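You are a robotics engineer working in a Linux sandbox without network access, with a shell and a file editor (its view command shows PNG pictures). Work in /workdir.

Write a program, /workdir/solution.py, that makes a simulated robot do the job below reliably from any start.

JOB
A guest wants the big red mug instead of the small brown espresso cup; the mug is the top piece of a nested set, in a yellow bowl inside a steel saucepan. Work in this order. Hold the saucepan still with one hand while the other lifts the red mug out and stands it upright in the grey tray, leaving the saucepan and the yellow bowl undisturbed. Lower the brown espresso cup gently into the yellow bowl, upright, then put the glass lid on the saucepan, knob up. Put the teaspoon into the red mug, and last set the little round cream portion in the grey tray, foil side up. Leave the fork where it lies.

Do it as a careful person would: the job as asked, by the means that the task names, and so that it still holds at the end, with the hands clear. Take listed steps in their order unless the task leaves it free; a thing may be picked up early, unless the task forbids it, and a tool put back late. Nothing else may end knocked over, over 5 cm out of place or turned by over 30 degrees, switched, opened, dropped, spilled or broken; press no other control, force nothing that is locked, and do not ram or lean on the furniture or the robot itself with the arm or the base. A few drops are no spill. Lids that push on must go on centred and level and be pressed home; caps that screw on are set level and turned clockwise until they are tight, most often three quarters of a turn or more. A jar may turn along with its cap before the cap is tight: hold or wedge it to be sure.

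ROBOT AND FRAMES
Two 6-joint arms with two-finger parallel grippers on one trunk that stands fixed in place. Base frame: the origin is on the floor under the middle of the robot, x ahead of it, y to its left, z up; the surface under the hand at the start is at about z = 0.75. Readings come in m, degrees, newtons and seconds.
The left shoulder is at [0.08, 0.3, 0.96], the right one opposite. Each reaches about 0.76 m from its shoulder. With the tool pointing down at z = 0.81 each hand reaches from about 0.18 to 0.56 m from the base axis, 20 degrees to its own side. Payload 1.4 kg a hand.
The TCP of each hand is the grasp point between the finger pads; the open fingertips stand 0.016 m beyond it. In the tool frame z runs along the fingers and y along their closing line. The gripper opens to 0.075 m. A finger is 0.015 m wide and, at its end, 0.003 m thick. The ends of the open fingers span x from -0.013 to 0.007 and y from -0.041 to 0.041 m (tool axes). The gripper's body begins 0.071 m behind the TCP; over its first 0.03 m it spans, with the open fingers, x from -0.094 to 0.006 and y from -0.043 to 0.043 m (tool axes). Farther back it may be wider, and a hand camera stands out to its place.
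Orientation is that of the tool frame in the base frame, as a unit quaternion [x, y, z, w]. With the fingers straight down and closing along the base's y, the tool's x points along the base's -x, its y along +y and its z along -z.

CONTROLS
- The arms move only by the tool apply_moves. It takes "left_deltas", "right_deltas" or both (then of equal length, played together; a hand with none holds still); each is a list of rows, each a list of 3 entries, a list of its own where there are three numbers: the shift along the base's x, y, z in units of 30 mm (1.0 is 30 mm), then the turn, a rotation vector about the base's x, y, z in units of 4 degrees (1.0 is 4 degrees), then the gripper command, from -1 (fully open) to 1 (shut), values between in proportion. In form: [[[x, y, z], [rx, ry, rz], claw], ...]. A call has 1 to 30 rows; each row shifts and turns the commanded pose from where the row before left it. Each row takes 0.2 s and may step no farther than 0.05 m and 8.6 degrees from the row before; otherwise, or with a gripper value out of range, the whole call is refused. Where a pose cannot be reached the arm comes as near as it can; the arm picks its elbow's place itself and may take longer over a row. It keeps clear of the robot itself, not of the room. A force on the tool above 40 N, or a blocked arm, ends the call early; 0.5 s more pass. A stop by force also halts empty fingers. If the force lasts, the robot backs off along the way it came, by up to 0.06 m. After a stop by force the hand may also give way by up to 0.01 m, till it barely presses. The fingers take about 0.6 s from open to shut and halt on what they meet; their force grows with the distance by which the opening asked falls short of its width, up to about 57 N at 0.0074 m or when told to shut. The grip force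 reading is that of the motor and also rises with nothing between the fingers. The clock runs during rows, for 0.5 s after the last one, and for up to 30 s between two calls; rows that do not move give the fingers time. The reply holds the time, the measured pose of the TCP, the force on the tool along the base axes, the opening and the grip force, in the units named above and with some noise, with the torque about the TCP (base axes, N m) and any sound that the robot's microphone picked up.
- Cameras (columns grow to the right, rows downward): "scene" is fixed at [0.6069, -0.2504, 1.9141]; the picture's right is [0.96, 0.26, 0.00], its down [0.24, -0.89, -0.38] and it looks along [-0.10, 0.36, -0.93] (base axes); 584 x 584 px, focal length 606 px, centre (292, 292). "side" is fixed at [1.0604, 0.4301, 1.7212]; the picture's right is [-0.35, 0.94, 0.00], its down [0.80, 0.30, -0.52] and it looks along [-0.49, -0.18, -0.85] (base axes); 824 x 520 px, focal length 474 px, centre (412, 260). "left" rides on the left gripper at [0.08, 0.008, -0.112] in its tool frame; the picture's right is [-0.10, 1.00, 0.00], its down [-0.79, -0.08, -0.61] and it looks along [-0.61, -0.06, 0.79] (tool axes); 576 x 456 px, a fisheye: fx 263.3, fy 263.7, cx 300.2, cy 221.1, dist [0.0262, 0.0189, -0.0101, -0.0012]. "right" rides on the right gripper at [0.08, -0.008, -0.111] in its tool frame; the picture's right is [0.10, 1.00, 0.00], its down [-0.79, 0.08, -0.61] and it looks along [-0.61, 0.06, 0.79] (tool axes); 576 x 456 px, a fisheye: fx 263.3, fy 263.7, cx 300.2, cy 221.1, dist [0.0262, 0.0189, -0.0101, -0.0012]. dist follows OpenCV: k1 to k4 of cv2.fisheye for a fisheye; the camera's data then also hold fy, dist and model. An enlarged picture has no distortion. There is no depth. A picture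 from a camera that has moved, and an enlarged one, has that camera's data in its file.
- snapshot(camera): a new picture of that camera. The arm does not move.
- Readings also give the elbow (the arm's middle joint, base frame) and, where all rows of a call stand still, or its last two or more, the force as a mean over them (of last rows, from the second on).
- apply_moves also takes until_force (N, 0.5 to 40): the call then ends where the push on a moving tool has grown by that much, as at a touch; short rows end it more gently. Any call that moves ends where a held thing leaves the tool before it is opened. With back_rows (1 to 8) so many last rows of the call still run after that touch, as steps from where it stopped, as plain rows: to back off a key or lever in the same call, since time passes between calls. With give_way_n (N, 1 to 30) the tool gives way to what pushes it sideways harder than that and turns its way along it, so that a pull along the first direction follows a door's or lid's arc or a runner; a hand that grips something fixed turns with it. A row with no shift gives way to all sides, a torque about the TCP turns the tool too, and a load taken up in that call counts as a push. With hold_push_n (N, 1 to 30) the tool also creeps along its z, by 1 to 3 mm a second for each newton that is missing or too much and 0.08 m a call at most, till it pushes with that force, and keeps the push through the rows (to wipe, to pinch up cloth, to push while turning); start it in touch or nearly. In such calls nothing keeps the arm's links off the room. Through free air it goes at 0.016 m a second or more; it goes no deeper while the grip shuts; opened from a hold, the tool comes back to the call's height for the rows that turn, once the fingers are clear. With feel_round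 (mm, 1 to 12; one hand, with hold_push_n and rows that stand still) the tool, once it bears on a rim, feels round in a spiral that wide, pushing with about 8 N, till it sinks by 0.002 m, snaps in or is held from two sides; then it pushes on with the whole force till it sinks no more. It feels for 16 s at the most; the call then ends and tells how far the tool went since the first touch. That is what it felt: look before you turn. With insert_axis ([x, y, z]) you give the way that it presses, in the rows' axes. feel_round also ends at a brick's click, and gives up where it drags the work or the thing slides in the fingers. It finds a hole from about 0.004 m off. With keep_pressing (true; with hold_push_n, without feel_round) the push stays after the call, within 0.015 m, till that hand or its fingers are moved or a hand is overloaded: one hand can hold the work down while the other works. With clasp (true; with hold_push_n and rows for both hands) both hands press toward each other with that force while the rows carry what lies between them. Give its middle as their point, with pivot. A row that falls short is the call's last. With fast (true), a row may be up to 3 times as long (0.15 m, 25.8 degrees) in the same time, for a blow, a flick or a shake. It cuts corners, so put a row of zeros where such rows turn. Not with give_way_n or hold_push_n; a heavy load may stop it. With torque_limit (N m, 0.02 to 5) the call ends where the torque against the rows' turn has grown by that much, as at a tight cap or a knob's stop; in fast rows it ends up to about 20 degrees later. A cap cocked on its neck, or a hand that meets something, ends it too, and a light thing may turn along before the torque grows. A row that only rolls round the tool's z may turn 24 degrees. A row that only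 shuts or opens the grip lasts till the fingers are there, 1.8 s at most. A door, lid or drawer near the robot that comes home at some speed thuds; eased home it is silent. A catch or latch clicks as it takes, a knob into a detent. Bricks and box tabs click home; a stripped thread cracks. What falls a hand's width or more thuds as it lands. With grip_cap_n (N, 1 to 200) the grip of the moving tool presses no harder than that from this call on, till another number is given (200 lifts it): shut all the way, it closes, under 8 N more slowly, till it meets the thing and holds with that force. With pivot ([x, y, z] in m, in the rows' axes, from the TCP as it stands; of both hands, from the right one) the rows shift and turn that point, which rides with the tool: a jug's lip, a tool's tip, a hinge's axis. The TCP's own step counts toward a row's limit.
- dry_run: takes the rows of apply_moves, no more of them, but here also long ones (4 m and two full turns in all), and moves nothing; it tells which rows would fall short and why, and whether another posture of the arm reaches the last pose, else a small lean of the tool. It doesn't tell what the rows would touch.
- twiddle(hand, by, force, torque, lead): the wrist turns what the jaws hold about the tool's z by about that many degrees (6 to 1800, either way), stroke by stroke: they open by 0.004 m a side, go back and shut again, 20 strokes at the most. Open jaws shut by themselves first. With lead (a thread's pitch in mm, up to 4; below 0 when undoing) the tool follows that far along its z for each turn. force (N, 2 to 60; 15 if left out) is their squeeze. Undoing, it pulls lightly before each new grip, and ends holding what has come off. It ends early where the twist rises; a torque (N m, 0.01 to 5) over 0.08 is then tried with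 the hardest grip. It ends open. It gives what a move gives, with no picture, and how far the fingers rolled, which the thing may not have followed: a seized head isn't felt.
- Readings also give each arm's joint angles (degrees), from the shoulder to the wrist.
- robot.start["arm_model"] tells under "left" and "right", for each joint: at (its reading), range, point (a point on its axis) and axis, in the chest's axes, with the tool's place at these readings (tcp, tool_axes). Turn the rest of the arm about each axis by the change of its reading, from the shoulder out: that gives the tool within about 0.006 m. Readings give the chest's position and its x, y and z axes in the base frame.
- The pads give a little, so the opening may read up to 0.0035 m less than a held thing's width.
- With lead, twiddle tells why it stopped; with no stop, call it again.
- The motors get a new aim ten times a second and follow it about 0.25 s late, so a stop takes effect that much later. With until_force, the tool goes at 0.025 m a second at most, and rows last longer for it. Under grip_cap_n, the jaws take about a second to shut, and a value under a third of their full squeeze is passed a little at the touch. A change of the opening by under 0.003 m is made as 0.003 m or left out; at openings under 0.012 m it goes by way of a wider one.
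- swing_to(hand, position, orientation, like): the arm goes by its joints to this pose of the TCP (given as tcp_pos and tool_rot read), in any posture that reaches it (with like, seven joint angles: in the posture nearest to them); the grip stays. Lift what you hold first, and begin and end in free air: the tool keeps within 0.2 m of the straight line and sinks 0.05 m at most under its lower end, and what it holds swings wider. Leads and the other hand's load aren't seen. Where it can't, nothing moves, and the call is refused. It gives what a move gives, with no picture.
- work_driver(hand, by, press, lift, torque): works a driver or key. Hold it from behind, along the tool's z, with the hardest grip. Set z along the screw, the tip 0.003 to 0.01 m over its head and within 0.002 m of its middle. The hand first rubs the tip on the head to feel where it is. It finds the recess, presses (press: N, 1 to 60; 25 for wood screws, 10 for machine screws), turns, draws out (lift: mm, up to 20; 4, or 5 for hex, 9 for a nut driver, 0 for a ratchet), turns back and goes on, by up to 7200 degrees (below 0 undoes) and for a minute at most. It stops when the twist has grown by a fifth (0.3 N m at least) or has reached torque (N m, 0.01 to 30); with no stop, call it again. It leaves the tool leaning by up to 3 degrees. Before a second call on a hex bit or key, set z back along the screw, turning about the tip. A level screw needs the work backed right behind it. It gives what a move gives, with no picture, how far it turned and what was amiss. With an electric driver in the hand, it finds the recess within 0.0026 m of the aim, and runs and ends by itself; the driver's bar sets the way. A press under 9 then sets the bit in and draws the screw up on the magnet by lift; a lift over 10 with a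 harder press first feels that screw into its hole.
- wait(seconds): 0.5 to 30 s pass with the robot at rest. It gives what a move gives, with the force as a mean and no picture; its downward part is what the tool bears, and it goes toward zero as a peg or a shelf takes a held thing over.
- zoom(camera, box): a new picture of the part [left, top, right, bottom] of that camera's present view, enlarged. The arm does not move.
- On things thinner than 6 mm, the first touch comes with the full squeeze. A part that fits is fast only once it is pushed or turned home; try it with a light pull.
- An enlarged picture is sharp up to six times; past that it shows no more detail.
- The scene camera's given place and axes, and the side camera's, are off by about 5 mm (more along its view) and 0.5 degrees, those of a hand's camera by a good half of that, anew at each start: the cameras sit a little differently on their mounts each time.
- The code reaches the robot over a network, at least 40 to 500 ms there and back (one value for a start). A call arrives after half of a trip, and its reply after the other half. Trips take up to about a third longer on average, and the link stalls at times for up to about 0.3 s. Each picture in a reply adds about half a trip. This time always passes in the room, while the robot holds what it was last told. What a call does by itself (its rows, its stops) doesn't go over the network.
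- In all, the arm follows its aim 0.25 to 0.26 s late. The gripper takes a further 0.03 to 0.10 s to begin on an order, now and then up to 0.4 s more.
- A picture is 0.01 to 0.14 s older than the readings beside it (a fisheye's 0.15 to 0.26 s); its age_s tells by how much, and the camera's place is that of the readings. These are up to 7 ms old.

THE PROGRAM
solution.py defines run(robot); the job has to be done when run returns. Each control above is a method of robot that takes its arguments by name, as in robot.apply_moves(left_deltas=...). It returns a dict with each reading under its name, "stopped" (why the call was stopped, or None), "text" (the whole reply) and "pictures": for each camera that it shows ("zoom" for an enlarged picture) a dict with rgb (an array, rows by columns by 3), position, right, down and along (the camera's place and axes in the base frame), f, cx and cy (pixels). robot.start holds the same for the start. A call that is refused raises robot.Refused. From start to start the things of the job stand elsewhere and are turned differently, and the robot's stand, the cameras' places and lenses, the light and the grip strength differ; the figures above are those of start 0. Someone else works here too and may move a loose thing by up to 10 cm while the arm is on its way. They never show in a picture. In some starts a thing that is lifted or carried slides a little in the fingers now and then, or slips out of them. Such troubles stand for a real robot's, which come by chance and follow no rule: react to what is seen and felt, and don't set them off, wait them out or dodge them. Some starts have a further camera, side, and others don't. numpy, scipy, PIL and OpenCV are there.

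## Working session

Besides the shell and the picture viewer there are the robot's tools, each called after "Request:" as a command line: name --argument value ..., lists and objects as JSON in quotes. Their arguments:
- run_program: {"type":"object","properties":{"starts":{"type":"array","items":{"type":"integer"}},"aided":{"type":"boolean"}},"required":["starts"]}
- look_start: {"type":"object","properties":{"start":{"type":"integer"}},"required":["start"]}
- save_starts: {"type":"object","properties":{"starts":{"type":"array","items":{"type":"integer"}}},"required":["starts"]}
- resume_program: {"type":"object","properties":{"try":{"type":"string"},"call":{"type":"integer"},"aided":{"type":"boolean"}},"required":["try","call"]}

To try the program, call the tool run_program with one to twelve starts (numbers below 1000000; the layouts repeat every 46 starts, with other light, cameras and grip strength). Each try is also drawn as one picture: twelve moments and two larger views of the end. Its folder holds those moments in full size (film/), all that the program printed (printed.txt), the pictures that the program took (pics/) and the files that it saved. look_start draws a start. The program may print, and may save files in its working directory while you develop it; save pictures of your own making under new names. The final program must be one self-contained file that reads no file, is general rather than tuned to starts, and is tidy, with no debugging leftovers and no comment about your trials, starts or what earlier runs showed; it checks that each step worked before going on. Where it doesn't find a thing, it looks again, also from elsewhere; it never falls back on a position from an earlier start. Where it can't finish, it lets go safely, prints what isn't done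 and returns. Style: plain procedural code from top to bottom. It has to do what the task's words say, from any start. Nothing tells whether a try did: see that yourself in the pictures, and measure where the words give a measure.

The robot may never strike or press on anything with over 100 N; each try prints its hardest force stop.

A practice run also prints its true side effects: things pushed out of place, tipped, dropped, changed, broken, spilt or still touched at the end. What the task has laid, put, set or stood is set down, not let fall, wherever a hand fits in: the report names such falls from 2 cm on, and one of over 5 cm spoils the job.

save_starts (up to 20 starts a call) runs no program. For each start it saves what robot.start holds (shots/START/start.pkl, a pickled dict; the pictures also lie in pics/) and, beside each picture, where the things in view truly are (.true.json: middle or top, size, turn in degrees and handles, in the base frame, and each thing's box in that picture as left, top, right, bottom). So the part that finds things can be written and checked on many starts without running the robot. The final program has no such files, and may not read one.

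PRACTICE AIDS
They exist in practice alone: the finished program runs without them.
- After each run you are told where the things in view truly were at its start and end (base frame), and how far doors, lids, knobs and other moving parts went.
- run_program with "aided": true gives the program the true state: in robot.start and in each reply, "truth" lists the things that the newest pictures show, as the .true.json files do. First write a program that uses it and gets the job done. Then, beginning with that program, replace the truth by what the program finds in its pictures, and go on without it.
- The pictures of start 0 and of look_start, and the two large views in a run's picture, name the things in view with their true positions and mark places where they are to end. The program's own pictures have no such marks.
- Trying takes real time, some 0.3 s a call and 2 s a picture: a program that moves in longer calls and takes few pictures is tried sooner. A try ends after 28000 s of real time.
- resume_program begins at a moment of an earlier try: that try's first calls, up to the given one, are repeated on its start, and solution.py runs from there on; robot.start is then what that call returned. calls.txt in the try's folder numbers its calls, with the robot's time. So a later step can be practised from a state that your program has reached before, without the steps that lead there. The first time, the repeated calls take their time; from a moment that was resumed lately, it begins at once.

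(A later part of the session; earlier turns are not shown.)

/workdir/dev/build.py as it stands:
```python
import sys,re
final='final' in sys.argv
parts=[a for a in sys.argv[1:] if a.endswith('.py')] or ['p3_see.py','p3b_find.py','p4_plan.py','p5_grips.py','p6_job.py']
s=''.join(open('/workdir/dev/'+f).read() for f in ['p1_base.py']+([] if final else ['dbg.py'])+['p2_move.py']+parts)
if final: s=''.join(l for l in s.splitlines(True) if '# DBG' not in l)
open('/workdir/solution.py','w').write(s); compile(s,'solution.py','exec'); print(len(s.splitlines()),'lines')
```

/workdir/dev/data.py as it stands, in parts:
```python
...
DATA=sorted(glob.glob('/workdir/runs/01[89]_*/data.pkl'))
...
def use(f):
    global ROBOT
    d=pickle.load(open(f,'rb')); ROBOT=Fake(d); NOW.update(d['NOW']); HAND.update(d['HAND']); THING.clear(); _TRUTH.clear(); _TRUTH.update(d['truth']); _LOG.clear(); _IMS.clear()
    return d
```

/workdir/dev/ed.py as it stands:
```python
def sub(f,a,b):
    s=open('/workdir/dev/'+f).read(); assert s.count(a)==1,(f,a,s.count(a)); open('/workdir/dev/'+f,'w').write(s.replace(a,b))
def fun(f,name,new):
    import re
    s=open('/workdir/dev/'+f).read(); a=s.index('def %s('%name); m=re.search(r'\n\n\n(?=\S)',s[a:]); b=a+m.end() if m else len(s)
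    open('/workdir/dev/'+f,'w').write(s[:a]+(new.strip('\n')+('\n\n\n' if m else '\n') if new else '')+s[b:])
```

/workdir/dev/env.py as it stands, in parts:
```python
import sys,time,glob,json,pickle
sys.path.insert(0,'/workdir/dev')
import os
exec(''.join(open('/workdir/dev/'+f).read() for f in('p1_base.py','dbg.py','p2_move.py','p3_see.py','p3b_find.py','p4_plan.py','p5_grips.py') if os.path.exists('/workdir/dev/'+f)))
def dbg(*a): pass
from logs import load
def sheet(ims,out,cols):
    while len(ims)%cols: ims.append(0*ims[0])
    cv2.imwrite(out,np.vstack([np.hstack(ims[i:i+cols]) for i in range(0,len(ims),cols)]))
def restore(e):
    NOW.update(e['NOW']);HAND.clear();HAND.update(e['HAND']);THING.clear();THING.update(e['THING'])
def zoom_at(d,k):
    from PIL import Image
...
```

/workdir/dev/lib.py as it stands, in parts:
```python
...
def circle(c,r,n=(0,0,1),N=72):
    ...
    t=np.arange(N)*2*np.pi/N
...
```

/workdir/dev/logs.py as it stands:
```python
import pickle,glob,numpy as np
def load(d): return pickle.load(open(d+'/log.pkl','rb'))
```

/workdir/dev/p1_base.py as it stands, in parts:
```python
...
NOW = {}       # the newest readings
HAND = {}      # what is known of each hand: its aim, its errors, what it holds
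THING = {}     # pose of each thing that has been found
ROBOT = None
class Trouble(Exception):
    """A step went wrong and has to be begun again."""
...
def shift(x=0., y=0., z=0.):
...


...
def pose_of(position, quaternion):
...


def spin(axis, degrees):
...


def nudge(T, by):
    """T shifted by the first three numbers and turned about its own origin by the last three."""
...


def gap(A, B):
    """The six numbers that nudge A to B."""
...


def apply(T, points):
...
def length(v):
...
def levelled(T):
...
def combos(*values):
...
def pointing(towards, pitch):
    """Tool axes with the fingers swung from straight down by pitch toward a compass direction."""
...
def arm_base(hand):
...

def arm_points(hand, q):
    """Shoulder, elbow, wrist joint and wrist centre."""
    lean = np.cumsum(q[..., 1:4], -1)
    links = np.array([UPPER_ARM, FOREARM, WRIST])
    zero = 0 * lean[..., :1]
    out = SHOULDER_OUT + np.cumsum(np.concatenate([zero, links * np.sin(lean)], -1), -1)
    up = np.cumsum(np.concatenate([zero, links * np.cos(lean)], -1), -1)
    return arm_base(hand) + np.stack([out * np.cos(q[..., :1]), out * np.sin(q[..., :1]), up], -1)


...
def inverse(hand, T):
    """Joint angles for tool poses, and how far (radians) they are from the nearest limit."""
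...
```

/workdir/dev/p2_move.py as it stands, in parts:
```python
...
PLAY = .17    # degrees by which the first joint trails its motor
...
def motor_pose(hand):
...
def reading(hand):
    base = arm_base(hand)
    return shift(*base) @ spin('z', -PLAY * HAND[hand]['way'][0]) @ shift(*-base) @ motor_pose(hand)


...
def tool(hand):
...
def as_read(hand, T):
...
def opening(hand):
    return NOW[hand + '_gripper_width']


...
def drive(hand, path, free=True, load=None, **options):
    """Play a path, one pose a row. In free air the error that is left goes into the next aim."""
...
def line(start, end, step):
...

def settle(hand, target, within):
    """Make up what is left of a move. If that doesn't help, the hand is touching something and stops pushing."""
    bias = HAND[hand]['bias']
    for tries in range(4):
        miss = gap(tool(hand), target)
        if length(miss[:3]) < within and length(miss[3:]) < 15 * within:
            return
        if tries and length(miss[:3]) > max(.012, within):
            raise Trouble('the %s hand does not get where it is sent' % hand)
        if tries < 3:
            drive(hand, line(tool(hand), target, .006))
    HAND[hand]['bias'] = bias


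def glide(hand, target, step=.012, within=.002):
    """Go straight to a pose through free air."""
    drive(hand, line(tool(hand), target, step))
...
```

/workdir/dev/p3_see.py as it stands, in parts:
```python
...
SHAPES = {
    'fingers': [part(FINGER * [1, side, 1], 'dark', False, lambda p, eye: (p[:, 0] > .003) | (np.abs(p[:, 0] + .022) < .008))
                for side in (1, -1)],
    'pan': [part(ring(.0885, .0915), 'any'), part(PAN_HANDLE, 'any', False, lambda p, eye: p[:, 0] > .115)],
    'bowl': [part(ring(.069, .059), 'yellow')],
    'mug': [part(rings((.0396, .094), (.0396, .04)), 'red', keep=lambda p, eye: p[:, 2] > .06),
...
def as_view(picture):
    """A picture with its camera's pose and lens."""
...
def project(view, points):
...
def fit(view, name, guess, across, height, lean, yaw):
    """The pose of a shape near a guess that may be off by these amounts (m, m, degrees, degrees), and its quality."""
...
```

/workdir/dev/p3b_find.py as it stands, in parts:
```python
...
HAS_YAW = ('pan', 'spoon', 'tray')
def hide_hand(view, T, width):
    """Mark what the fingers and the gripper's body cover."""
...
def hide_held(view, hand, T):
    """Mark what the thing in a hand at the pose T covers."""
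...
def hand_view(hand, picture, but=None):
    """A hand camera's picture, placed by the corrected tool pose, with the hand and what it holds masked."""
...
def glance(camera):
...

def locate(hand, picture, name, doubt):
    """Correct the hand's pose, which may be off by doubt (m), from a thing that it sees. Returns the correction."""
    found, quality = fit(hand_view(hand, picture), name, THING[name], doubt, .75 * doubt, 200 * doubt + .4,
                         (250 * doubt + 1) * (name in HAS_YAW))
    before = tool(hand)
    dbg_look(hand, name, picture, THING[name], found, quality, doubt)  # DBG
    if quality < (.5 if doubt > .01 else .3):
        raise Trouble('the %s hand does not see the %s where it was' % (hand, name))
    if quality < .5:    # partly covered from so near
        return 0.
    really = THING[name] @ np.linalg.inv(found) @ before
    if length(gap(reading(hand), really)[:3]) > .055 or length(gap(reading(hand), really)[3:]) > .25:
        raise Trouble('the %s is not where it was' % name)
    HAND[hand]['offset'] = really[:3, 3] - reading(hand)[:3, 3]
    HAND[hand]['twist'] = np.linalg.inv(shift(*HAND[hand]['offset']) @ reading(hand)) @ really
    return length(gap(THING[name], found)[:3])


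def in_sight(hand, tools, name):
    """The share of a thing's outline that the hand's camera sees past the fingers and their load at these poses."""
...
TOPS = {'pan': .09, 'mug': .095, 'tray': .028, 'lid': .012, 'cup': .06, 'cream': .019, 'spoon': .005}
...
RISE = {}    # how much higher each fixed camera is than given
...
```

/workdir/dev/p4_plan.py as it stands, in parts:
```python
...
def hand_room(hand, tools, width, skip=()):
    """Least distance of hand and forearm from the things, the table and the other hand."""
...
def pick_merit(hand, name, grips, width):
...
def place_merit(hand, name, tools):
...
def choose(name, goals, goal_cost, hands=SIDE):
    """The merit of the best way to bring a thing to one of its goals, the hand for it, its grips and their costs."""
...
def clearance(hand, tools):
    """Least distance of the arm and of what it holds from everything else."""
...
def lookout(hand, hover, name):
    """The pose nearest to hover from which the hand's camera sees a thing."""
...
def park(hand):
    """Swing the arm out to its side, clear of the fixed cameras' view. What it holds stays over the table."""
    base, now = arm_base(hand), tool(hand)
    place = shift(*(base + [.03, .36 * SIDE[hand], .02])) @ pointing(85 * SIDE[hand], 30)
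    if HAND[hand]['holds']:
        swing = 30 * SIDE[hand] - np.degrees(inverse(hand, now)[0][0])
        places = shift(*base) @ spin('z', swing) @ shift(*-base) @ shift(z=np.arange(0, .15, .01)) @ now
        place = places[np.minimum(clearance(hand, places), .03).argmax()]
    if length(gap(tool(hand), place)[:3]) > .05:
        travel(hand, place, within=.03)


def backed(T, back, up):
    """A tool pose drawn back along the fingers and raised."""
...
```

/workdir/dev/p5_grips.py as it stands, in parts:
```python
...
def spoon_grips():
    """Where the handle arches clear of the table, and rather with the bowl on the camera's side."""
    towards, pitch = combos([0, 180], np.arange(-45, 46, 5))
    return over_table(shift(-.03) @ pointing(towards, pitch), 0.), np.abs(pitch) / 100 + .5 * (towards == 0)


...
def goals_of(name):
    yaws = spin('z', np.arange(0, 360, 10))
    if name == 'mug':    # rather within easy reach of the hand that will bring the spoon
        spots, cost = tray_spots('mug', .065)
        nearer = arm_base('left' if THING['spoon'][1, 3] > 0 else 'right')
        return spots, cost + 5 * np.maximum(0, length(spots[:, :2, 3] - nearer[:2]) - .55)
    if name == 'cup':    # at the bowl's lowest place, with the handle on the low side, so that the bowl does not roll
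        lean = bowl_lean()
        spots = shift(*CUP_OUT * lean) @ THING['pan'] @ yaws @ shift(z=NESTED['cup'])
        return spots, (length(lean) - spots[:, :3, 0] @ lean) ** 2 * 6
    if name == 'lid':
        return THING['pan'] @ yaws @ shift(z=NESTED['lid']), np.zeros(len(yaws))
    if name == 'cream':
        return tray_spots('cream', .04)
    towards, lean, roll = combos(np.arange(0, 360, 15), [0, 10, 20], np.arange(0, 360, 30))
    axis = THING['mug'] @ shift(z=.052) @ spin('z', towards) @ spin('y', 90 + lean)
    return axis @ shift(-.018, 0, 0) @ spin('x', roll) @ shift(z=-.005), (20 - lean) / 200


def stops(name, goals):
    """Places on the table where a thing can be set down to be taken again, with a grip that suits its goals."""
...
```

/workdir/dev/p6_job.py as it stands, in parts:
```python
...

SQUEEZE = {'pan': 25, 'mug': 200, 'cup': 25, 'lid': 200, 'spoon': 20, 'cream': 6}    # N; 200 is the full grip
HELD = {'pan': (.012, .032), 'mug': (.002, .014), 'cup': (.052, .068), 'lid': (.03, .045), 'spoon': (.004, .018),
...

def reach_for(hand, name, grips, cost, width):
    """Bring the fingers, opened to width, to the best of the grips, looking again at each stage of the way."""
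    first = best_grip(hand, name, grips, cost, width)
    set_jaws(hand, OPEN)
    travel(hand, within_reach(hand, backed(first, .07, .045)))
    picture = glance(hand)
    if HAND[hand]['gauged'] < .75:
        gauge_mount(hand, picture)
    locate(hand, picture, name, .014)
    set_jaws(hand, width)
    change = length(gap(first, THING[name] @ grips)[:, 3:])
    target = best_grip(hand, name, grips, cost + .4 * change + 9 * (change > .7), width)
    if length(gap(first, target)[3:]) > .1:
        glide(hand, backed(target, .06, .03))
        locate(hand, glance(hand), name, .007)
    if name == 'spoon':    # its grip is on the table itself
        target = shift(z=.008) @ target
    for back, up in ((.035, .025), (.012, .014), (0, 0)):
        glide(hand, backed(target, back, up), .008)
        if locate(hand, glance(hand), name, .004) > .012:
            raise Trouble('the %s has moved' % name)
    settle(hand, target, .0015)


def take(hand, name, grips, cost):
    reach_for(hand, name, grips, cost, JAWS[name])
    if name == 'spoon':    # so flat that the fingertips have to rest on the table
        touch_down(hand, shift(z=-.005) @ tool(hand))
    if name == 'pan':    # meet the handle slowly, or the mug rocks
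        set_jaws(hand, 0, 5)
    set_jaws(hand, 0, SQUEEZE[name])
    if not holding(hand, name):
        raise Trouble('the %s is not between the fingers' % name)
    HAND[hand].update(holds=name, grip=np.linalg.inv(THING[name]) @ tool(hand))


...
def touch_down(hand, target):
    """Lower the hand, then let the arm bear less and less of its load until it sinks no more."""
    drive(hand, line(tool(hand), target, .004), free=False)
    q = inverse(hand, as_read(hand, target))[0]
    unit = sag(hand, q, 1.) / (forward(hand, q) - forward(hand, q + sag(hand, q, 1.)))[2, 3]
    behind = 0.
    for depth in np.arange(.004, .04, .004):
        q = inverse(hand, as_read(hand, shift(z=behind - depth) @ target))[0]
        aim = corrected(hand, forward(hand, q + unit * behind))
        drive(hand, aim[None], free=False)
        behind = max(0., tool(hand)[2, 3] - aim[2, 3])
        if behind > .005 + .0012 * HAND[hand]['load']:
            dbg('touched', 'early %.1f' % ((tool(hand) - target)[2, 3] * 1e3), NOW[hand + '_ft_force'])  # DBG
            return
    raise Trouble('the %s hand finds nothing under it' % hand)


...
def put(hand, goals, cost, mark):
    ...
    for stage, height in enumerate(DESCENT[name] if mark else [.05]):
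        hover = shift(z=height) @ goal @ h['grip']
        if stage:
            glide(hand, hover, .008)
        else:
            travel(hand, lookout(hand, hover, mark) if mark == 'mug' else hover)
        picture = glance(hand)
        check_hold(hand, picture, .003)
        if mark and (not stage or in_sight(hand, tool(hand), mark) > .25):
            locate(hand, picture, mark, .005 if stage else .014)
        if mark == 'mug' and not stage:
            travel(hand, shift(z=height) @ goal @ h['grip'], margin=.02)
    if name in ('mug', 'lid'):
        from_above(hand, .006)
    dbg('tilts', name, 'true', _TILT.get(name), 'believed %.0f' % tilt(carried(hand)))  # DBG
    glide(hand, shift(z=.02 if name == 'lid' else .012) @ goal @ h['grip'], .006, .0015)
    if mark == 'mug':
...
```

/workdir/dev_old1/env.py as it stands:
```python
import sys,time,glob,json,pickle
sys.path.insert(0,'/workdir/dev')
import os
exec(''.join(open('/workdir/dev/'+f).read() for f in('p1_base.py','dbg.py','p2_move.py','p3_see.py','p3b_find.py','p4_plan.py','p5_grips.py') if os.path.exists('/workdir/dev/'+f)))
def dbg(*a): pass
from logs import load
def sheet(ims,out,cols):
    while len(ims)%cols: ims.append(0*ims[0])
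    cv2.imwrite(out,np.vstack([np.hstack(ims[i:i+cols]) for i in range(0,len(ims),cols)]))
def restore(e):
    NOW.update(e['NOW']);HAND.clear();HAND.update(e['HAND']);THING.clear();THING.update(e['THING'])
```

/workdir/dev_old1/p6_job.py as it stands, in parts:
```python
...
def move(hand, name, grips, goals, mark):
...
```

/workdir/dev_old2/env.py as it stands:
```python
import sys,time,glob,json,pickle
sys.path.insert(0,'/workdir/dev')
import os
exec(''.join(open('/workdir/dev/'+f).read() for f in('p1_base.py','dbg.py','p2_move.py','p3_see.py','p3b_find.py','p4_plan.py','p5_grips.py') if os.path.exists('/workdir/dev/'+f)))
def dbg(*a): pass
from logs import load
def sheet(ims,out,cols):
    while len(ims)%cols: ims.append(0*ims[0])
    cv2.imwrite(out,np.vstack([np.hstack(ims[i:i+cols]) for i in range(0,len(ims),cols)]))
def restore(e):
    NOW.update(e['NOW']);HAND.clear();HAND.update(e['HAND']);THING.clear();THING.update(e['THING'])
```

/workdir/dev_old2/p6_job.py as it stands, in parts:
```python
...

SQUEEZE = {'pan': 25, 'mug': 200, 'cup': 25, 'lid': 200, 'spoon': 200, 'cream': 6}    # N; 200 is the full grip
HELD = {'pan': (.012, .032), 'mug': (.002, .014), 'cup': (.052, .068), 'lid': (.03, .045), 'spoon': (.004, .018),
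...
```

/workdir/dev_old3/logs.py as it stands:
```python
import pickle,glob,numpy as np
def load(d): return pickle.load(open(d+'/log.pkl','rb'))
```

```bash
cd /workdir; grep -B9 -m1 "TROUBLE the left" runs/023_start4/dbg.txt | cut -c1-160; echo; grep -B5 "TROUBLE the left" runs/023_start4/dbg.txt | tail -6 | cut -c1-160; grep -h touched runs/023*/dbg.txt | awk 'NR%2==1{printf "%s ", $5}'
```

```text
[94 154s]  drive l 8 at [0.383 0.26  0.798] miss [0.7 1.6 2.4] [ 0.4  0.1 -0.3] bias [-0. -0. -3.] elb 108 F [-3.6, 0.1, 1.0] 
[95 155s]  drive l 2 at [0.383 0.263 0.8  ] miss [ 0.7 -0.9  0. ] [-0.2 -0.2  0.3] bias [ 0.  1. -1.] elb 107 F [-0.7, -1.0, -2.2] 
[96 155s] LOOK l spoon doubt 0.004 q 0.85 [5.8 1.3 1.7] [ 0.  -0.3 -0.1] offset [ 4. -5. 20.] #22
[97 158s]  drive l 6 at [0.38  0.262 0.785] miss [  2.9   0.1 -11. ] [-0.  -0.6  0.1] bias [ 1.  0. -1.] elb 107 F [-3.7, 0.4, 11.4] 
[98 160s]  drive l 4 at [0.38  0.262 0.784] miss [ 2.9  0.2 -9.6] [ 0.1 -0.7  0.1] bias [  4.   0. -12.] elb 107 F [-6.9, 0.6, 18.3] 
[99 161s]  drive l 4 at [0.381 0.262 0.782] miss [ 2.4 -0.1 -8.5] [ 0.1 -1.1  0. ] bias [  7.   1. -21.] elb 106 F [-3.6, -0.2, 25.5] 
[100 162s]  drive l 4 at [0.381 0.262 0.782] miss [ 2.5 -0.2 -7.6] [-0.  -1.1  0. ] bias [  9.   0. -30.] elb 106 F [-6.9, 1.6, 32.6] 
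[101 162s] LOOK l spoon doubt 0.004 q 0.83 [ 1.1  0.4 -3.4] [-0.   0.8  0.2] offset [-1. -6. 18.] #23
[102 165s]  drive l 4 at [0.379 0.262 0.786] miss [  4.2   0.1 -12.1] [ 0.2 -1.2  0.1] bias [  4.   0. -12.] elb 105 F [-5.8, 0.6, 17.6] 
[102 165s] TROUBLE the left hand does not get where it is sent

[215 359s]  drive l 4 at [0.381 0.263 0.784] miss [  0.8  -0.4 -10.1] [-0.  -0.7  0.3] bias [  3.   0. -16.] elb 108 F [-5.6, 2.5, 20.2] 
[216 360s]  drive l 4 at [0.381 0.262 0.783] miss [ 0.4 -0.1 -8.9] [-0.  -0.7  0.1] bias [  3.  -0. -27.] elb 108 F [-3.4, 2.0, 26.9] 
[217 362s]  drive l 4 at [0.381 0.263 0.782] miss [ 0.3 -0.2 -8.5] [-0.  -0.7  0.1] bias [  4.  -0. -30.] elb 108 F [-3.8, 1.6, 31.0] 
[218 362s] LOOK l spoon doubt 0.004 q 0.81 [ 1.5  1.  -2.7] [-0.   0.6  0.1] offset [ 2. -8. 19.] #46
[219 364s]  drive l 4 at [0.379 0.261 0.786] miss [  2.3   1.  -11.7] [ 0.2 -0.9  0.3] bias [  3.   0. -16.] elb 107 F [-4.1, -0.2, 21.6] 
[219 364s] TROUBLE the left hand does not get where it is sent
2.1 2.0 0.4 1.1 1.5 2.5 2.4 3.0 -1.9 -2.9 -2.3 -5.9 1.6 -1.3 -4.7 -5.7 -5.4 0.8 -11.9 1.4 2.2 -9.8 0.8 1.5 0.1 1.6 0.7 1.4 0.7 1.9 
```

```bash
cd /workdir; cat > /tmp/t7.py <<'E'
exec(open('/workdir/dev/env.py').read())
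import re
for d in sorted(glob.glob('/workdir/runs/02[23]_*')):
    prev=None; o=[]
    for l in open(d+'/dbg.txt'):
        m=re.match(r'\[(\d+) .*drive (\w) (\d+) at \[(.*?)\] miss \[(.*?)\].*elb (\d+) F \[(.*?)\] *(\w*)',l)
        if not m or m.group(8): prev=None; continue
        at=np.array(m.group(4).split(),float); ms=length(np.array(m.group(5).split(),float))
        if prev and length(at-prev[0])<.025 and int(m.group(3))<8 and ms>4 and ms>.7*prev[1]: o.append('%s:%.0f>%.0f e%s'%(m.group(1),prev[1],ms,m.group(6)))
        prev=(at,ms)
    print(d.split('/')[-1],'; '.join(o))
E
python3 /tmp/t7.py
```

```text
022_start10 53:8>13 e20; 183:18>17 e35
022_start22 43:4>5 e55; 125:4>4 e53; 328:4>4 e119
022_start25 54:3>6 e46
022_start28 
022_start33 87:5>4 e20; 174:2>4 e32
022_start36 47:3>4 e42; 49:4>4 e43
022_start4 106:4>7 e37; 107:7>6 e34; 183:6>6 e104; 184:6>5 e104; 185:5>5 e103; 188:10>9 e104; 189:9>8 e104
022_start42 40:5>8 e50; 97:3>5 e54; 98:5>4 e52; 99:4>4 e54
023_start1 
023_start22 
023_start4 34:5>5 e103; 35:5>4 e103; 64:8>7 e103; 65:7>6 e103; 66:6>5 e103; 69:10>9 e102; 70:9>8 e102; 98:11>10 e107; 99:10>9 e106; 100:9>8 e106; 151:8>8 e106; 152:8>7 e106; 153:7>6 e106; 156:11>10 e105; 157:10>9 e106; 183:10>9 e104; 184:9>8 e104; 185:8>7 e104; 188:12>11 e103; 189:11>10 e104; 215:12>10 e108; 216:10>9 e108; 217:9>9 e108
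023_start42 
```

```bash
cd /workdir; cat > /tmp/e5.py <<'E'
exec(open('/workdir/dev/ed.py').read())
fun('p2_move.py','settle','''
def settle(hand, target, within):
    """Make up what is left of a move. If that doesn't help, the hand is touching something and stops pushing."""
    bias, miss = HAND[hand]['bias'], gap(tool(hand), target)
    for _ in range(3):
        if length(miss[:3]) < within and length(miss[3:]) < 15 * within:
            return
        drive(hand, line(tool(hand), target, .006))
        before, miss = miss[:3], gap(tool(hand), target)
        if length(miss[:3]) > .005 and miss[:3] @ before > .7 * before @ before:
            break
    if length(miss[:3]) > within:
        HAND[hand]['bias'] = bias
    if length(miss[:3]) > max(.012, within):
        raise Trouble('the %s hand does not get where it is sent' % hand)
''')
sub('p3b_find.py','''def locate(hand, picture, name, doubt):
    """Correct the hand's pose, which may be off by doubt (m), from a thing that it sees. Returns the correction."""
    found, quality = fit(hand_view(hand, picture), name, THING[name], doubt, .75 * doubt, 200 * doubt + .4,
                         (250 * doubt + 1) * (name in HAS_YAW))
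''','''def locate(hand, picture, name, doubt, height_known=False):
    """Correct the hand's pose, which may be off by doubt (m), from a thing that it sees. Returns the correction."""
    height, lean = (.0002, .3) if height_known else (.75 * doubt, 200 * doubt + .4)
    found, quality = fit(hand_view(hand, picture), name, THING[name], doubt, height, lean,
                         (250 * doubt + 1) * (name in HAS_YAW))
''')
sub('p6_job.py',"""    if name == 'spoon':    # its grip is on the table itself
        target = shift(z=.008) @ target
    for back, up in ((.035, .025), (.012, .014), (0, 0)):
        glide(hand, backed(target, back, up), .008)
        if locate(hand, glance(hand), name, .004) > .012:
            raise Trouble('the %s has moved' % name)
    settle(hand, target, .0015)
""","""    for back, up in ((.035, .025), (.012, .018)) if name == 'spoon' else ((.035, .025), (.012, .014), (0, 0)):
        glide(hand, backed(target, back, up), .008)
        if locate(hand, glance(hand), name, .004) > .012:
            raise Trouble('the %s has moved' % name)
    if name == 'spoon':
        feel_for_table(hand, name, target)
    else:
        settle(hand, target, .0015)
""")
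sub('p6_job.py',"def reach_for(hand,",'''def feel_for_table(hand, name, target):
    """Set the fingertips on the table beside a flat thing. The first touch tells the height, a new look the place."""
    touch_down(hand, shift(z=.016) @ target)
    HAND[hand]['offset'][2] += target[2, 3] - tool(hand)[2, 3]
    drive(hand, line(tool(hand), shift(z=.01) @ tool(hand), .005))
    locate(hand, glance(hand), name, .008, height_known=True)
    glide(hand, shift(z=.008) @ target, .006, .0015)
    touch_down(hand, shift(z=.002) @ target)


def reach_for(hand,''')
sub('p6_job.py',"""    if name == 'spoon':    # so flat that the fingertips have to rest on the table
        touch_down(hand, shift(z=-.005) @ tool(hand))
""","")
sub('p6_job.py',"np.arange(.004, .04, .004)","np.arange(.004, .05, .004)")
sub('p6_job.py',"'spoon': 20,","'spoon': 200,")
sub('p5_grips.py',"shift(-.03) @ pointing(towards, pitch), 0.)","shift(-.021) @ pointing(towards, pitch), 0.)")
sub('p5_grips.py',"""    towards, lean, roll = combos(np.arange(0, 360, 15), [0, 10, 20], np.arange(0, 360, 30))
    axis = THING['mug'] @ shift(z=.052) @ spin('z', towards) @ spin('y', 90 + lean)
    return axis @ shift(-.018, 0, 0) @ spin('x', roll) @ shift(z=-.005), (20 - lean) / 200
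""","""    towards, lean, roll, short = combos(np.arange(0, 360, 15), [0, 10, 20], np.arange(0, 360, 30), [0, .006, .012])
    axis = THING['mug'] @ shift(z=.052) @ spin('z', towards) @ spin('y', 90 + lean)
    return axis @ shift(-.018 - short) @ spin('x', roll) @ shift(z=-.005), (20 - lean) / 200 + 15 * short
""")
E
python3 /tmp/e5.py; cat > /tmp/t8.py <<'E'
exec(open('/workdir/dev/env.py').read()); exec(open('/workdir/dev/data.py').read()); exec(open('/workdir/dev/p6_job.py').read())
tw,le,ro,sh=combos(np.arange(0, 360, 15), [0, 10, 20], np.arange(0, 360, 30), [0, .006, .012])
for f in DATA[int(sys.argv[1])::2]:
    d=use(f); RISE.clear(); o='%d:'%(int(f.split('start')[1][:3])%46)
    for n in TOPS: THING[n]=levelled(d['truth'][n])
    v,h,g,c=choose('mug',*goals_of('mug'),['right']); G,cg=goals_of('mug'); b=(pick_merit(h,'mug',g,.03)-c).argmax()
    THING['mug']=G[(place_merit(h,'mug',G@g[b])-cg).argmax()]; THING['lid']=goals_of('lid')[0][0]; THING.pop('cup')
    t0=time.time(); G,cg=goals_of('spoon'); v,h,g,c=choose('spoon',G,cg); b=(pick_merit(h,'spoon',g,.03)-c).argmax(); k=(place_merit(h,'spoon',G@g[b])-cg).argmax()
    o+=' %s%.1f'%(h[0],v)
    if v>.4:
        HAND[h].update(holds='spoon',grip=g[b]); NOW[h+'_gripper_width']=.011
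        hover=shift(z=.125)@G[k]@g[b]; L=lookout(h,hover,'mug'); gp=gap(hover,L)
        o+=' l%d s%d room%d dip%d by%d sight%.2f'%(le[k],sh[k]*1e3,1e3*hand_room(h,(G[k]@g[b])[None],.011,['spoon'])[0],np.degrees(length(gp[3:])),length(gp[:3])*1e3,in_sight(h,L,'mug'))
        o+=','.join(['']+['%.1f'%in_sight(h,shift(z=z)@G[k]@g[b],'mug') for z in(.08,.04)])
    else: o+=' relay%.1f'%choose('spoon',*stops('spoon',(G,cg)))[0]
    print(o.replace('0.','.'),'%.0fs'%(time.time()-t0),end='; ',flush=True)
E
for k in 0 1; do python3 /tmp/t8.py $k > /tmp/o$k 2>&1 & done; wait; cat /tmp/o0 /tmp/o1
```

```text
/tmp/t8.py:13: DeprecationWarning: Conversion of an array with ndim > 0 to a scalar is deprecated, and will error in future. Ensure you extract a single element from your array before performing this operation. (Deprecated NumPy 1.25.)
  o+=' l%d s%d room%d dip%d by%d sight%.2f'%(le[k],sh[k]*1e3,1e3*hand_room(h,(G[k]@g[b])[None],.011,['spoon'])[0],np.degrees(length(gp[3:])),length(gp[:3])*1e3,in_sight(h,L,'mug'))
/tmp/t8.py:14: DeprecationWarning: Conversion of an array with ndim > 0 to a scalar is deprecated, and will error in future. Ensure you extract a single element from your array before performing this operation. (Deprecated NumPy 1.25.)
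  o+=','.join(['']+['%.1f'%in_sight(h,shift(z=z)@G[k]@g[b],'mug') for z in(.08,.04)])
0: l1.3 l20 s0 room16 dip20 by29 sight.73,.6,.7 0s; 2: l1.3 l10 s12 room17 dip9 by60 sight.54,.3,.7 0s; 4: l-.4 relay2.5 1s; 6: l.8 l10 s6 room18 dip0 by59 sight.66,.6,.7 0s; 8: l-8.5 relay2.5 1s; 10: l1.3 l20 s0 room9 dip10 by90 sight.51,.5,.7 0s; 12: l.7 l10 s0 room15 dip10 by30 sight.72,.7,.8 0s; 19: l-8.6 relay2.4 1s; 22: r-8.6 relay2.2 1s; 28: l.6 l10 s12 room3 dip19 by149 sight.64,.5,.6 0s; 33: r-8.6 relay1.9 1s; 39: l-.5 relay2.6 1s; /tmp/t8.py:13: DeprecationWarning: Conversion of an array with ndim > 0 to a scalar is deprecated, and will error in future. Ensure you extract a single element from your array before performing this operation. (Deprecated NumPy 1.25.)
  o+=' l%d s%d room%d dip%d by%d sight%.2f'%(le[k],sh[k]*1e3,1e3*hand_room(h,(G[k]@g[b])[None],.011,['spoon'])[0],np.degrees(length(gp[3:])),length(gp[:3])*1e3,in_sight(h,L,'mug'))
/tmp/t8.py:14: DeprecationWarning: Conversion of an array with ndim > 0 to a scalar is deprecated, and will error in future. Ensure you extract a single element from your array before performing this operation. (Deprecated NumPy 1.25.)
  o+=','.join(['']+['%.1f'%in_sight(h,shift(z=z)@G[k]@g[b],'mug') for z in(.08,.04)])
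1: l1.3 l20 s0 room14 dip0 by60 sight.58,.6,.7 0s; 3: l1.3 l20 s0 room14 dip29 by120 sight.69,.6,.7 0s; 5: l1.3 l10 s12 room17 dip10 by59 sight.53,.3,.7 0s; 7: l1.2 l20 s0 room14 dip0 by59 sight.59,.6,.7 0s; 9: l1.3 l10 s12 room17 dip10 by59 sight.56,.3,.7 0s; 11: l1.2 l10 s12 room5 dip20 by149 sight.53,.3,.6 0s; 17: r-8.6 relay2.1 1s; 20: l1.3 l20 s0 room14 dip29 by0 sight.66,.6,.7 0s; 25: l1.3 l20 s0 room9 dip30 by149 sight.69,.5,.7 0s; 32: l-.5 relay2.1 1s; 36: l1.2 l10 s12 room15 dip10 by90 sight.53,.3,.6 0s; 43: l-8.5 relay2.6 1s; 
```

```bash
cd /workdir; cat > /tmp/t9.py <<'E'
import warnings; warnings.simplefilter('ignore')
exec(open('/tmp/t8.py').read().split('for f in')[0])
d=use(DATA[10]); RISE.clear()
for n in TOPS: THING[n]=levelled(d['truth'][n])
v,h,g,c=choose('mug',*goals_of('mug'),['right']); G,cg=goals_of('mug'); b=(pick_merit(h,'mug',g,.03)-c).argmax()
THING['mug']=G[(place_merit(h,'mug',G@g[b])-cg).argmax()]; THING['lid']=goals_of('lid')[0][0]; THING.pop('cup')
G,cg=goals_of('spoon'); v,h,g,c=choose('spoon',G,cg); b=(pick_merit(h,'spoon',g,.03)-c).argmax(); k=(place_merit(h,'spoon',G@g[b])-cg).argmax()
HAND[h].update(holds='spoon',grip=g[b]); NOW[h+'_gripper_width']=.011
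hover=shift(z=.125)@G[k]@g[b]
x, y = (hover[:2, 3] - arm_base(h)[:2]) / length(hover[:2, 3] - arm_base(h)[:2])
for side in (0,.05):
  for back in(0,.06,.12):
    dip=np.radians(np.arange(0,61,10)); z=0*dip
    P=nudge(hover,np.c_[z-back*x-side*y,z-back*y+side*x,z,-dip*y,dip*x,z])
    print(side,back,in_sight(h,P,'mug').round(2),np.round(clearance(h,P)*1e3),inverse(h,P)[1].round(2))
E
python3 /tmp/t9.py
```

```text
0 0 [0.19 0.19 0.39 0.58 0.58 0.57 0.59] [ 43.  44.  51.  62.  76.  90. 100.] [ 0.14 -0.23 -0.65 -1.11 -1.6  -2.1  -2.6 ]
0 0.06 [0.45 0.46 0.54 0.53 0.6  0.66 0.53] [ 54.  64.  75.  89. 100. 109. 109.] [ 0.61  0.28 -0.1  -0.52 -0.97 -1.42 -1.88]
0 0.12 [0.46 0.47 0.54 0.61 0.59 0.45 0.31] [ 88. 102. 112. 122. 128. 128. 128.] [ 1.03  0.73  0.38  0.   -0.4  -0.81 -1.22]
0.05 0 [0.27 0.37 0.56 0.58 0.64 0.6  0.57] [ 42.  48.  58.  70.  84.  94. 104.] [ 0.11 -0.26 -0.68 -1.14 -1.63 -2.14 -2.64]
0.05 0.06 [0.53 0.57 0.6  0.56 0.57 0.61 0.51] [ 66.  79.  89.  99. 109. 113. 112.] [ 0.59  0.25 -0.13 -0.55 -1.   -1.46 -1.91]
0.05 0.12 [0.58 0.51 0.5  0.58 0.58 0.47 0.26] [112. 119. 128. 136. 135. 136. 136.] [ 1.    0.7   0.35 -0.03 -0.43 -0.84 -1.25]
```

```bash
cd /workdir; cat >> /tmp/t9.py <<'E'
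start=ROBOT.start; ims=[]
for side,back,dip,yaw in((0,.06,10,0),(0,.12,30,0),(.05,.12,20,0),(0,.12,20,20)):
    view = as_view(start['pictures'][h]); first = pose_of(start[h + '_tcp_pos'], start[h + '_tool_rot'])
    view['seen'] = cv2.circle(0 * view['seen'], tuple(int(c) for c in view['centre']), 260, 1, -1)
    hide_hand(view, first, .011); hide_held(view,h,first); dip=np.radians(dip)
    P=nudge(hover,np.r_[-back*x-side*y,-back*y+side*x,0,-dip*y,dip*x,np.radians(yaw)])
    im=np.dstack([view['seen']*200]*3)
    for p in project(view,apply(first@np.linalg.inv(P)@THING['mug'],SHAPES['mug'][0][0])): cv2.circle(im,(int(p[0]),int(p[1])),2,(0,0,255),-1)
    ims.append(cv2.resize(im,(288,228)))
sheet(ims,'/tmp/a.jpg',4)
E
python3 /tmp/t9.py >/dev/null
```

```text
(no output)
```

View /tmp/a.jpg

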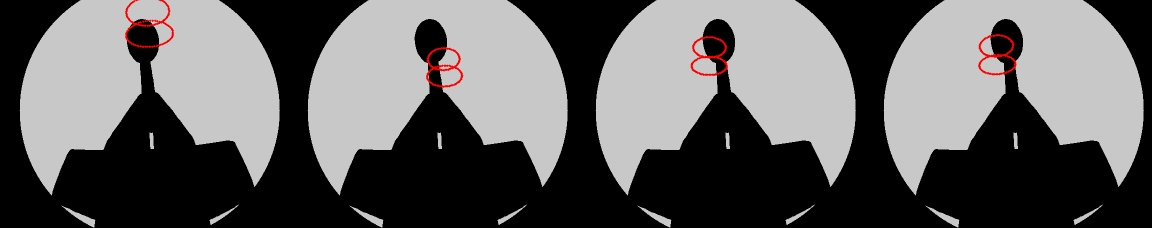

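```bash
cd /workdir; cat > /tmp/e6.py <<'E'
exec(open('/workdir/dev/ed.py').read())
fun('p4_plan.py','lookout','''
def swung(hand, degrees):
    """A turn about the arm's first joint."""
    return shift(*arm_base(hand)) @ spin('z', degrees) @ shift(*-arm_base(hand))


def lookout(hand, hover, name):
    """The pose nearest to hover from which the hand's camera sees a thing well."""
    dip, back, up, swing = combos(np.radians(np.arange(0, 41, 10)), np.arange(0, .16, .03), [0, .03], [-9, -6, 0, 6, 9])
    x, y = (hover[:2, 3] - arm_base(hand)[:2]) / length(hover[:2, 3] - arm_base(hand)[:2])
    poses = swung(hand, swing) @ nudge(hover, np.c_[-back * x, -back * y, up, -dip * y, dip * x, 0 * up])
    value = 6 * in_sight(hand, poses, name) - 2 * np.abs(dip - .35) - 3 * (back + up) - np.abs(swing) / 30
    value += np.minimum(50 * clearance(hand, poses), 2) + np.minimum(20 * inverse(hand, as_read(hand, poses))[1], 1)
    return poses[value.argmax()]
''')
sub('p4_plan.py',"places = shift(*base) @ spin('z', swing) @ shift(*-base) @ shift(z=np.arange(0, .15, .01)) @ now","places = swung(hand, swing) @ shift(z=np.arange(0, .15, .01)) @ now")
sub('p2_move.py',"""    base = arm_base(hand)
    return shift(*base) @ spin('z', -PLAY * HAND[hand]['way'][0]) @ shift(*-base) @ motor_pose(hand)
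""","""    return swung(hand, -PLAY * HAND[hand]['way'][0]) @ motor_pose(hand)
""")
fun('p4_plan.py','swung','')
sub('p1_base.py',"def arm_points(hand, q):",'''def swung(hand, degrees):
    """A turn about the arm's first joint."""
    return shift(*arm_base(hand)) @ spin('z', degrees) @ shift(*-arm_base(hand))


def arm_points(hand, q):''')
sub('p6_job.py',"in_sight(hand, tool(hand), mark) > .25","in_sight(hand, tool(hand), mark) > (.5 if mark == 'mug' else .15)")
E
python3 /tmp/e6.py; sed -i '1i import warnings; warnings.simplefilter("ignore")' /tmp/t8.py; python3 /tmp/t8.py 1 | sed 's/room[0-9]* //g'; python3 dev/build.py
```

```text
1: l1.3 l20 s0 dip20 by85 sight1.00,.6,.7 0s; 3: l1.3 l20 s0 dip20 by86 sight1.00,.6,.7 0s; 5: l1.3 l10 s12 dip20 by112 sight.99,.3,.7 0s; 7: l1.2 l20 s0 dip20 by109 sight1.00,.6,.7 0s; 9: l1.3 l10 s12 dip20 by111 sight1.00,.3,.7 0s; 11: l1.2 l10 s12 dip21 by160 sight1.00,.3,.6 0s; 17: r-8.6 relay2.1 1s; 20: l1.3 l20 s0 dip21 by81 sight1.00,.6,.7 0s; 25: l1.3 l20 s0 dip20 by111 sight1.00,.5,.7 0s; 32: l-.5 relay2.1 1s; 36: l1.2 l10 s12 dip20 by137 sight1.00,.3,.6 0s; 43: l-8.5 relay2.6 1s; 1472 lines
```

Request:
run_program --starts '[28,33,36,10,22,4,1,3]' --aided true

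```text
start 28: the program ran to its end; ended at 517 s after 314 calls; force stops 0; side effects: none; picture: runs/024_start28/film.png
truly, at the start (base frame, m): saucepan middle [0.467, 0.13, 0.799], turned 180.0 degrees; red mug middle [0.526, 0.13, 0.823], turned -180.0 degrees; spoon tray middle [0.558, -0.303, 0.764], turned 3.0 degrees; yellow bowl middle [0.544, 0.13, 0.785], turned -180.0 degrees; espresso cup middle [0.563, 0.331, 0.78], turned 108.0 degrees; saucepan lid middle [0.725, 0.338, 0.779], turned -93.0 degrees; teaspoon middle [0.274, 0.346, 0.755], turned -73.0 degrees; cream portion middle [0.256, 0.109, 0.759], turned -20.0 degrees; fork middle [0.75, -0.15, 0.756], turned -180.0 degrees
truly, at the end (base frame, m): saucepan middle [0.467, 0.131, 0.799], turned 180.0 degrees; red mug middle [0.543, -0.292, 0.802], turned 120.0 degrees; spoon tray middle [0.558, -0.303, 0.764], turned 3.0 degrees; yellow bowl middle [0.546, 0.133, 0.785], turned -178.0 degrees; espresso cup middle [0.534, 0.145, 0.795], turned 132.0 degrees; saucepan lid middle [0.551, 0.13, 0.865], turned -122.0 degrees; teaspoon middle [0.573, -0.303, 0.82], turned -164.0 degrees; cream portion middle [0.504, -0.374, 0.763], turned -120.0 degrees

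start 33: the program ran to its end; ended at 369 s after 280 calls; force stops 0; side effects: mug red tipped; mug red was dropped, not set down; red mug was let fall 14 cm into its place; picture: runs/024_start33/film.png
truly, at the start (base frame, m): saucepan middle [0.417, 0.18, 0.799], turned 180.0 degrees; red mug middle [0.476, 0.18, 0.823], turned -180.0 degrees; spoon tray middle [0.406, -0.131, 0.764], turned -120.0 degrees; yellow bowl middle [0.494, 0.18, 0.785], turned -180.0 degrees; espresso cup middle [0.438, 0.435, 0.78], turned 143.0 degrees; saucepan lid middle [0.782, 0.412, 0.779], turned 100.0 degrees; teaspoon middle [0.228, 0.396, 0.755], turned 40.0 degrees; cream portion middle [0.211, -0.053, 0.759], turned 6.0 degrees; fork middle [0.7, -0.1, 0.756], turned -180.0 degrees
truly, at the end (base frame, m): saucepan middle [0.417, 0.181, 0.799], turned 179.0 degrees; red mug middle [0.508, 0.175, 0.813], turned 168.0 degrees; spoon tray middle [0.406, -0.131, 0.764], turned -120.0 degrees; yellow bowl middle [0.503, 0.183, 0.784], turned 176.0 degrees; espresso cup middle [0.438, 0.435, 0.78], turned 143.0 degrees; saucepan lid middle [0.782, 0.412, 0.779], turned 100.0 degrees; teaspoon middle [0.228, 0.396, 0.755], turned 40.0 degrees; cream portion middle [0.211, -0.053, 0.759], turned 6.0 degrees
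Trouble: stopped in row 9 (right hand): the held thing left the tool; the commanded pose is now the measured one
Trouble: the mug is nowhere to be seen
Trouble: not all that the step needs has been found
Trouble: the mug is nowhere to be seen
Trouble: not all that the step needs has been found
Trouble: the mug is nowhere to be seen
Trouble: not all that the step needs has been found
Trouble: the mug is nowhere to be seen
Not done: stand the red mug in the tray
Not done: lower the espresso cup into the yellow bowl
Not done: put the lid on the saucepan
Not done: put the teaspoon into the mug
Not done: set the cream portion in the tray

start 36: the program ran to its end; ended at 669 s after 369 calls; force stops 0; side effects: none; picture: runs/024_start36/film.png
truly, at the start (base frame, m): saucepan middle [0.467, 0.13, 0.799], turned 180.0 degrees; red mug middle [0.526, 0.13, 0.823], turned -180.0 degrees; spoon tray middle [0.523, -0.245, 0.764], turned -171.0 degrees; yellow bowl middle [0.544, 0.13, 0.785], turned -180.0 degrees; espresso cup middle [0.51, 0.395, 0.78], turned -172.0 degrees; saucepan lid middle [0.808, 0.362, 0.779], turned 55.0 degrees; teaspoon middle [0.269, 0.48, 0.755], turned -47.0 degrees; cream portion middle [0.255, -0.012, 0.759], turned 40.0 degrees; fork middle [0.75, -0.15, 0.756], turned -180.0 degrees
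truly, at the end (base frame, m): saucepan middle [0.468, 0.129, 0.799], turned 180.0 degrees; red mug middle [0.537, -0.208, 0.802], turned 134.0 degrees; spoon tray middle [0.523, -0.245, 0.764], turned -171.0 degrees; yellow bowl middle [0.547, 0.132, 0.784], turned 165.0 degrees; espresso cup middle [0.534, 0.152, 0.792], turned 139.0 degrees; saucepan lid middle [0.551, 0.128, 0.865], turned 24.0 degrees; teaspoon middle [0.561, -0.235, 0.819], turned 141.0 degrees; cream portion middle [0.5, -0.282, 0.763], turned -117.0 degrees
Trouble: the cream is nowhere to be seen
Trouble: not all that the step needs has been found

start 10: the program ran to its end; ended at 549 s after 308 calls; force stops 0; side effects: none; picture: runs/024_start10/film.png
truly, at the start (base frame, m): saucepan middle [0.467, 0.13, 0.799], turned 180.0 degrees; red mug middle [0.526, 0.13, 0.823], turned -180.0 degrees; spoon tray middle [0.431, -0.281, 0.764], turned 89.0 degrees; yellow bowl middle [0.544, 0.13, 0.785], turned -180.0 degrees; espresso cup middle [0.337, 0.435, 0.78], turned 173.0 degrees; saucepan lid middle [0.666, 0.362, 0.779], turned 30.0 degrees; teaspoon middle [0.447, 0.357, 0.755], turned -117.0 degrees; cream portion middle [0.268, -0.059, 0.759], turned 90.0 degrees; fork middle [0.75, -0.15, 0.756], turned -180.0 degrees
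truly, at the end (base frame, m): saucepan middle [0.466, 0.129, 0.799], turned -179.0 degrees; red mug middle [0.423, -0.255, 0.802], turned 150.0 degrees; spoon tray middle [0.431, -0.281, 0.764], turned 89.0 degrees; yellow bowl middle [0.545, 0.134, 0.785], turned -172.0 degrees; espresso cup middle [0.529, 0.148, 0.795], turned 148.0 degrees; saucepan lid middle [0.55, 0.13, 0.866], turned 1.0 degrees; teaspoon middle [0.457, -0.28, 0.821], turned 148.0 degrees; cream portion middle [0.371, -0.309, 0.763], turned 13.0 degrees
Trouble: the spoon is not between the fingers

start 22: the program ran to its end; ended at 604 s after 346 calls; force stops 0; side effects: none; picture: runs/024_start22/film.png
truly, at the start (base frame, m): saucepan middle [0.467, 0.13, 0.799], turned 180.0 degrees; red mug middle [0.526, 0.13, 0.823], turned -180.0 degrees; spoon tray middle [0.459, -0.259, 0.764], turned -20.0 degrees; yellow bowl middle [0.544, 0.13, 0.785], turned -180.0 degrees; espresso cup middle [0.4, 0.385, 0.78], turned 30.0 degrees; saucepan lid middle [0.605, 0.365, 0.779], turned 4.0 degrees; teaspoon middle [0.245, 0.345, 0.755], turned -69.0 degrees; cream portion middle [0.298, 0.0, 0.759], turned -16.0 degrees; fork middle [0.75, -0.15, 0.756], turned -180.0 degrees
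truly, at the end (base frame, m): saucepan middle [0.467, 0.13, 0.799], turned 180.0 degrees; red mug middle [0.493, -0.232, 0.802], turned 105.0 degrees; spoon tray middle [0.459, -0.259, 0.764], turned -20.0 degrees; yellow bowl middle [0.548, 0.133, 0.784], turned 179.0 degrees; espresso cup middle [0.533, 0.155, 0.793], turned 68.0 degrees; saucepan lid middle [0.551, 0.129, 0.866], turned -27.0 degrees; teaspoon middle [0.5, -0.269, 0.82], turned 100.0 degrees; cream portion middle [0.422, -0.286, 0.763], turned -65.0 degrees
Trouble: the left hand does not see the cup where it was

start 4: the program ran to its end; ended at 568 s after 319 calls; force stops 0; side effects: none; picture: runs/024_start4/film.png
truly, at the start (base frame, m): saucepan middle [0.467, 0.13, 0.799], turned 180.0 degrees; red mug middle [0.526, 0.13, 0.823], turned -180.0 degrees; spoon tray middle [0.452, -0.192, 0.764], turned 179.0 degrees; yellow bowl middle [0.544, 0.13, 0.785], turned -180.0 degrees; espresso cup middle [0.448, 0.407, 0.78], turned 77.0 degrees; saucepan lid middle [0.77, 0.343, 0.779], turned -19.0 degrees; teaspoon middle [0.413, 0.272, 0.755], turned 4.0 degrees; cream portion middle [0.244, -0.006, 0.759], turned 66.0 degrees; fork middle [0.75, -0.15, 0.756], turned -180.0 degrees
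truly, at the end (base frame, m): saucepan middle [0.47, 0.129, 0.799], turned -180.0 degrees; red mug middle [0.462, -0.157, 0.802], turned 137.0 degrees; spoon tray middle [0.452, -0.192, 0.764], turned 179.0 degrees; yellow bowl middle [0.55, 0.132, 0.785], turned 172.0 degrees; espresso cup middle [0.538, 0.15, 0.794], turned 121.0 degrees; saucepan lid middle [0.553, 0.129, 0.865], turned -49.0 degrees; teaspoon middle [0.487, -0.188, 0.82], turned 128.0 degrees; cream portion middle [0.423, -0.227, 0.763], turned -88.0 degrees

start 1: the program ran to its end; ended at 496 s after 301 calls; force stops 0; side effects: none; picture: runs/024_start1/film.png
truly, at the start (base frame, m): saucepan middle [0.517, 0.18, 0.799], turned 180.0 degrees; red mug middle [0.576, 0.18, 0.823], turned -180.0 degrees; spoon tray middle [0.465, -0.161, 0.764], turned 52.0 degrees; yellow bowl middle [0.594, 0.18, 0.785], turned -180.0 degrees; espresso cup middle [0.501, 0.39, 0.78], turned 77.0 degrees; saucepan lid middle [0.77, 0.391, 0.779], turned 178.0 degrees; teaspoon middle [0.304, 0.36, 0.755], turned -103.0 degrees; cream portion middle [0.465, 0.051, 0.759], turned 158.0 degrees; fork middle [0.8, -0.1, 0.756], turned -180.0 degrees
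truly, at the end (base frame, m): saucepan middle [0.52, 0.178, 0.799], turned -180.0 degrees; red mug middle [0.468, -0.16, 0.802], turned 142.0 degrees; spoon tray middle [0.465, -0.163, 0.764], turned 53.0 degrees; yellow bowl middle [0.6, 0.182, 0.785], turned 177.0 degrees; espresso cup middle [0.59, 0.196, 0.796], turned 124.0 degrees; saucepan lid middle [0.603, 0.179, 0.865], turned 148.0 degrees; teaspoon middle [0.499, -0.179, 0.817], turned 152.0 degrees; cream portion middle [0.399, -0.199, 0.763], turned 137.0 degrees
Trouble: the left hand does not see the lid where it was

start 3: the program ran to its end; ended at 513 s after 301 calls; force stops 0; side effects: none; picture: runs/024_start3/film.png
truly, at the start (base frame, m): saucepan middle [0.467, 0.13, 0.799], turned 180.0 degrees; red mug middle [0.526, 0.13, 0.823], turned -180.0 degrees; spoon tray middle [0.526, -0.116, 0.764], turned 3.0 degrees; yellow bowl middle [0.544, 0.13, 0.785], turned -180.0 degrees; espresso cup middle [0.468, 0.314, 0.78], turned -88.0 degrees; saucepan lid middle [0.804, 0.316, 0.779], turned 28.0 degrees; teaspoon middle [0.242, 0.351, 0.755], turned 118.0 degrees; cream portion middle [0.309, -0.086, 0.759], turned -32.0 degrees; fork middle [0.75, -0.15, 0.756], turned -180.0 degrees
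truly, at the end (base frame, m): saucepan middle [0.467, 0.13, 0.799], turned 180.0 degrees; red mug middle [0.533, -0.084, 0.802], turned 141.0 degrees; spoon tray middle [0.526, -0.116, 0.764], turned 3.0 degrees; yellow bowl middle [0.549, 0.134, 0.785], turned 173.0 degrees; espresso cup middle [0.534, 0.156, 0.793], turned 145.0 degrees; saucepan lid middle [0.55, 0.13, 0.865], turned -1.0 degrees; teaspoon middle [0.557, -0.108, 0.817], turned 134.0 degrees; cream portion middle [0.5, -0.157, 0.763], turned -46.0 degrees
Trouble: stopped in row 17 (left hand): the held thing left the tool; the commanded pose is now the measured one
```

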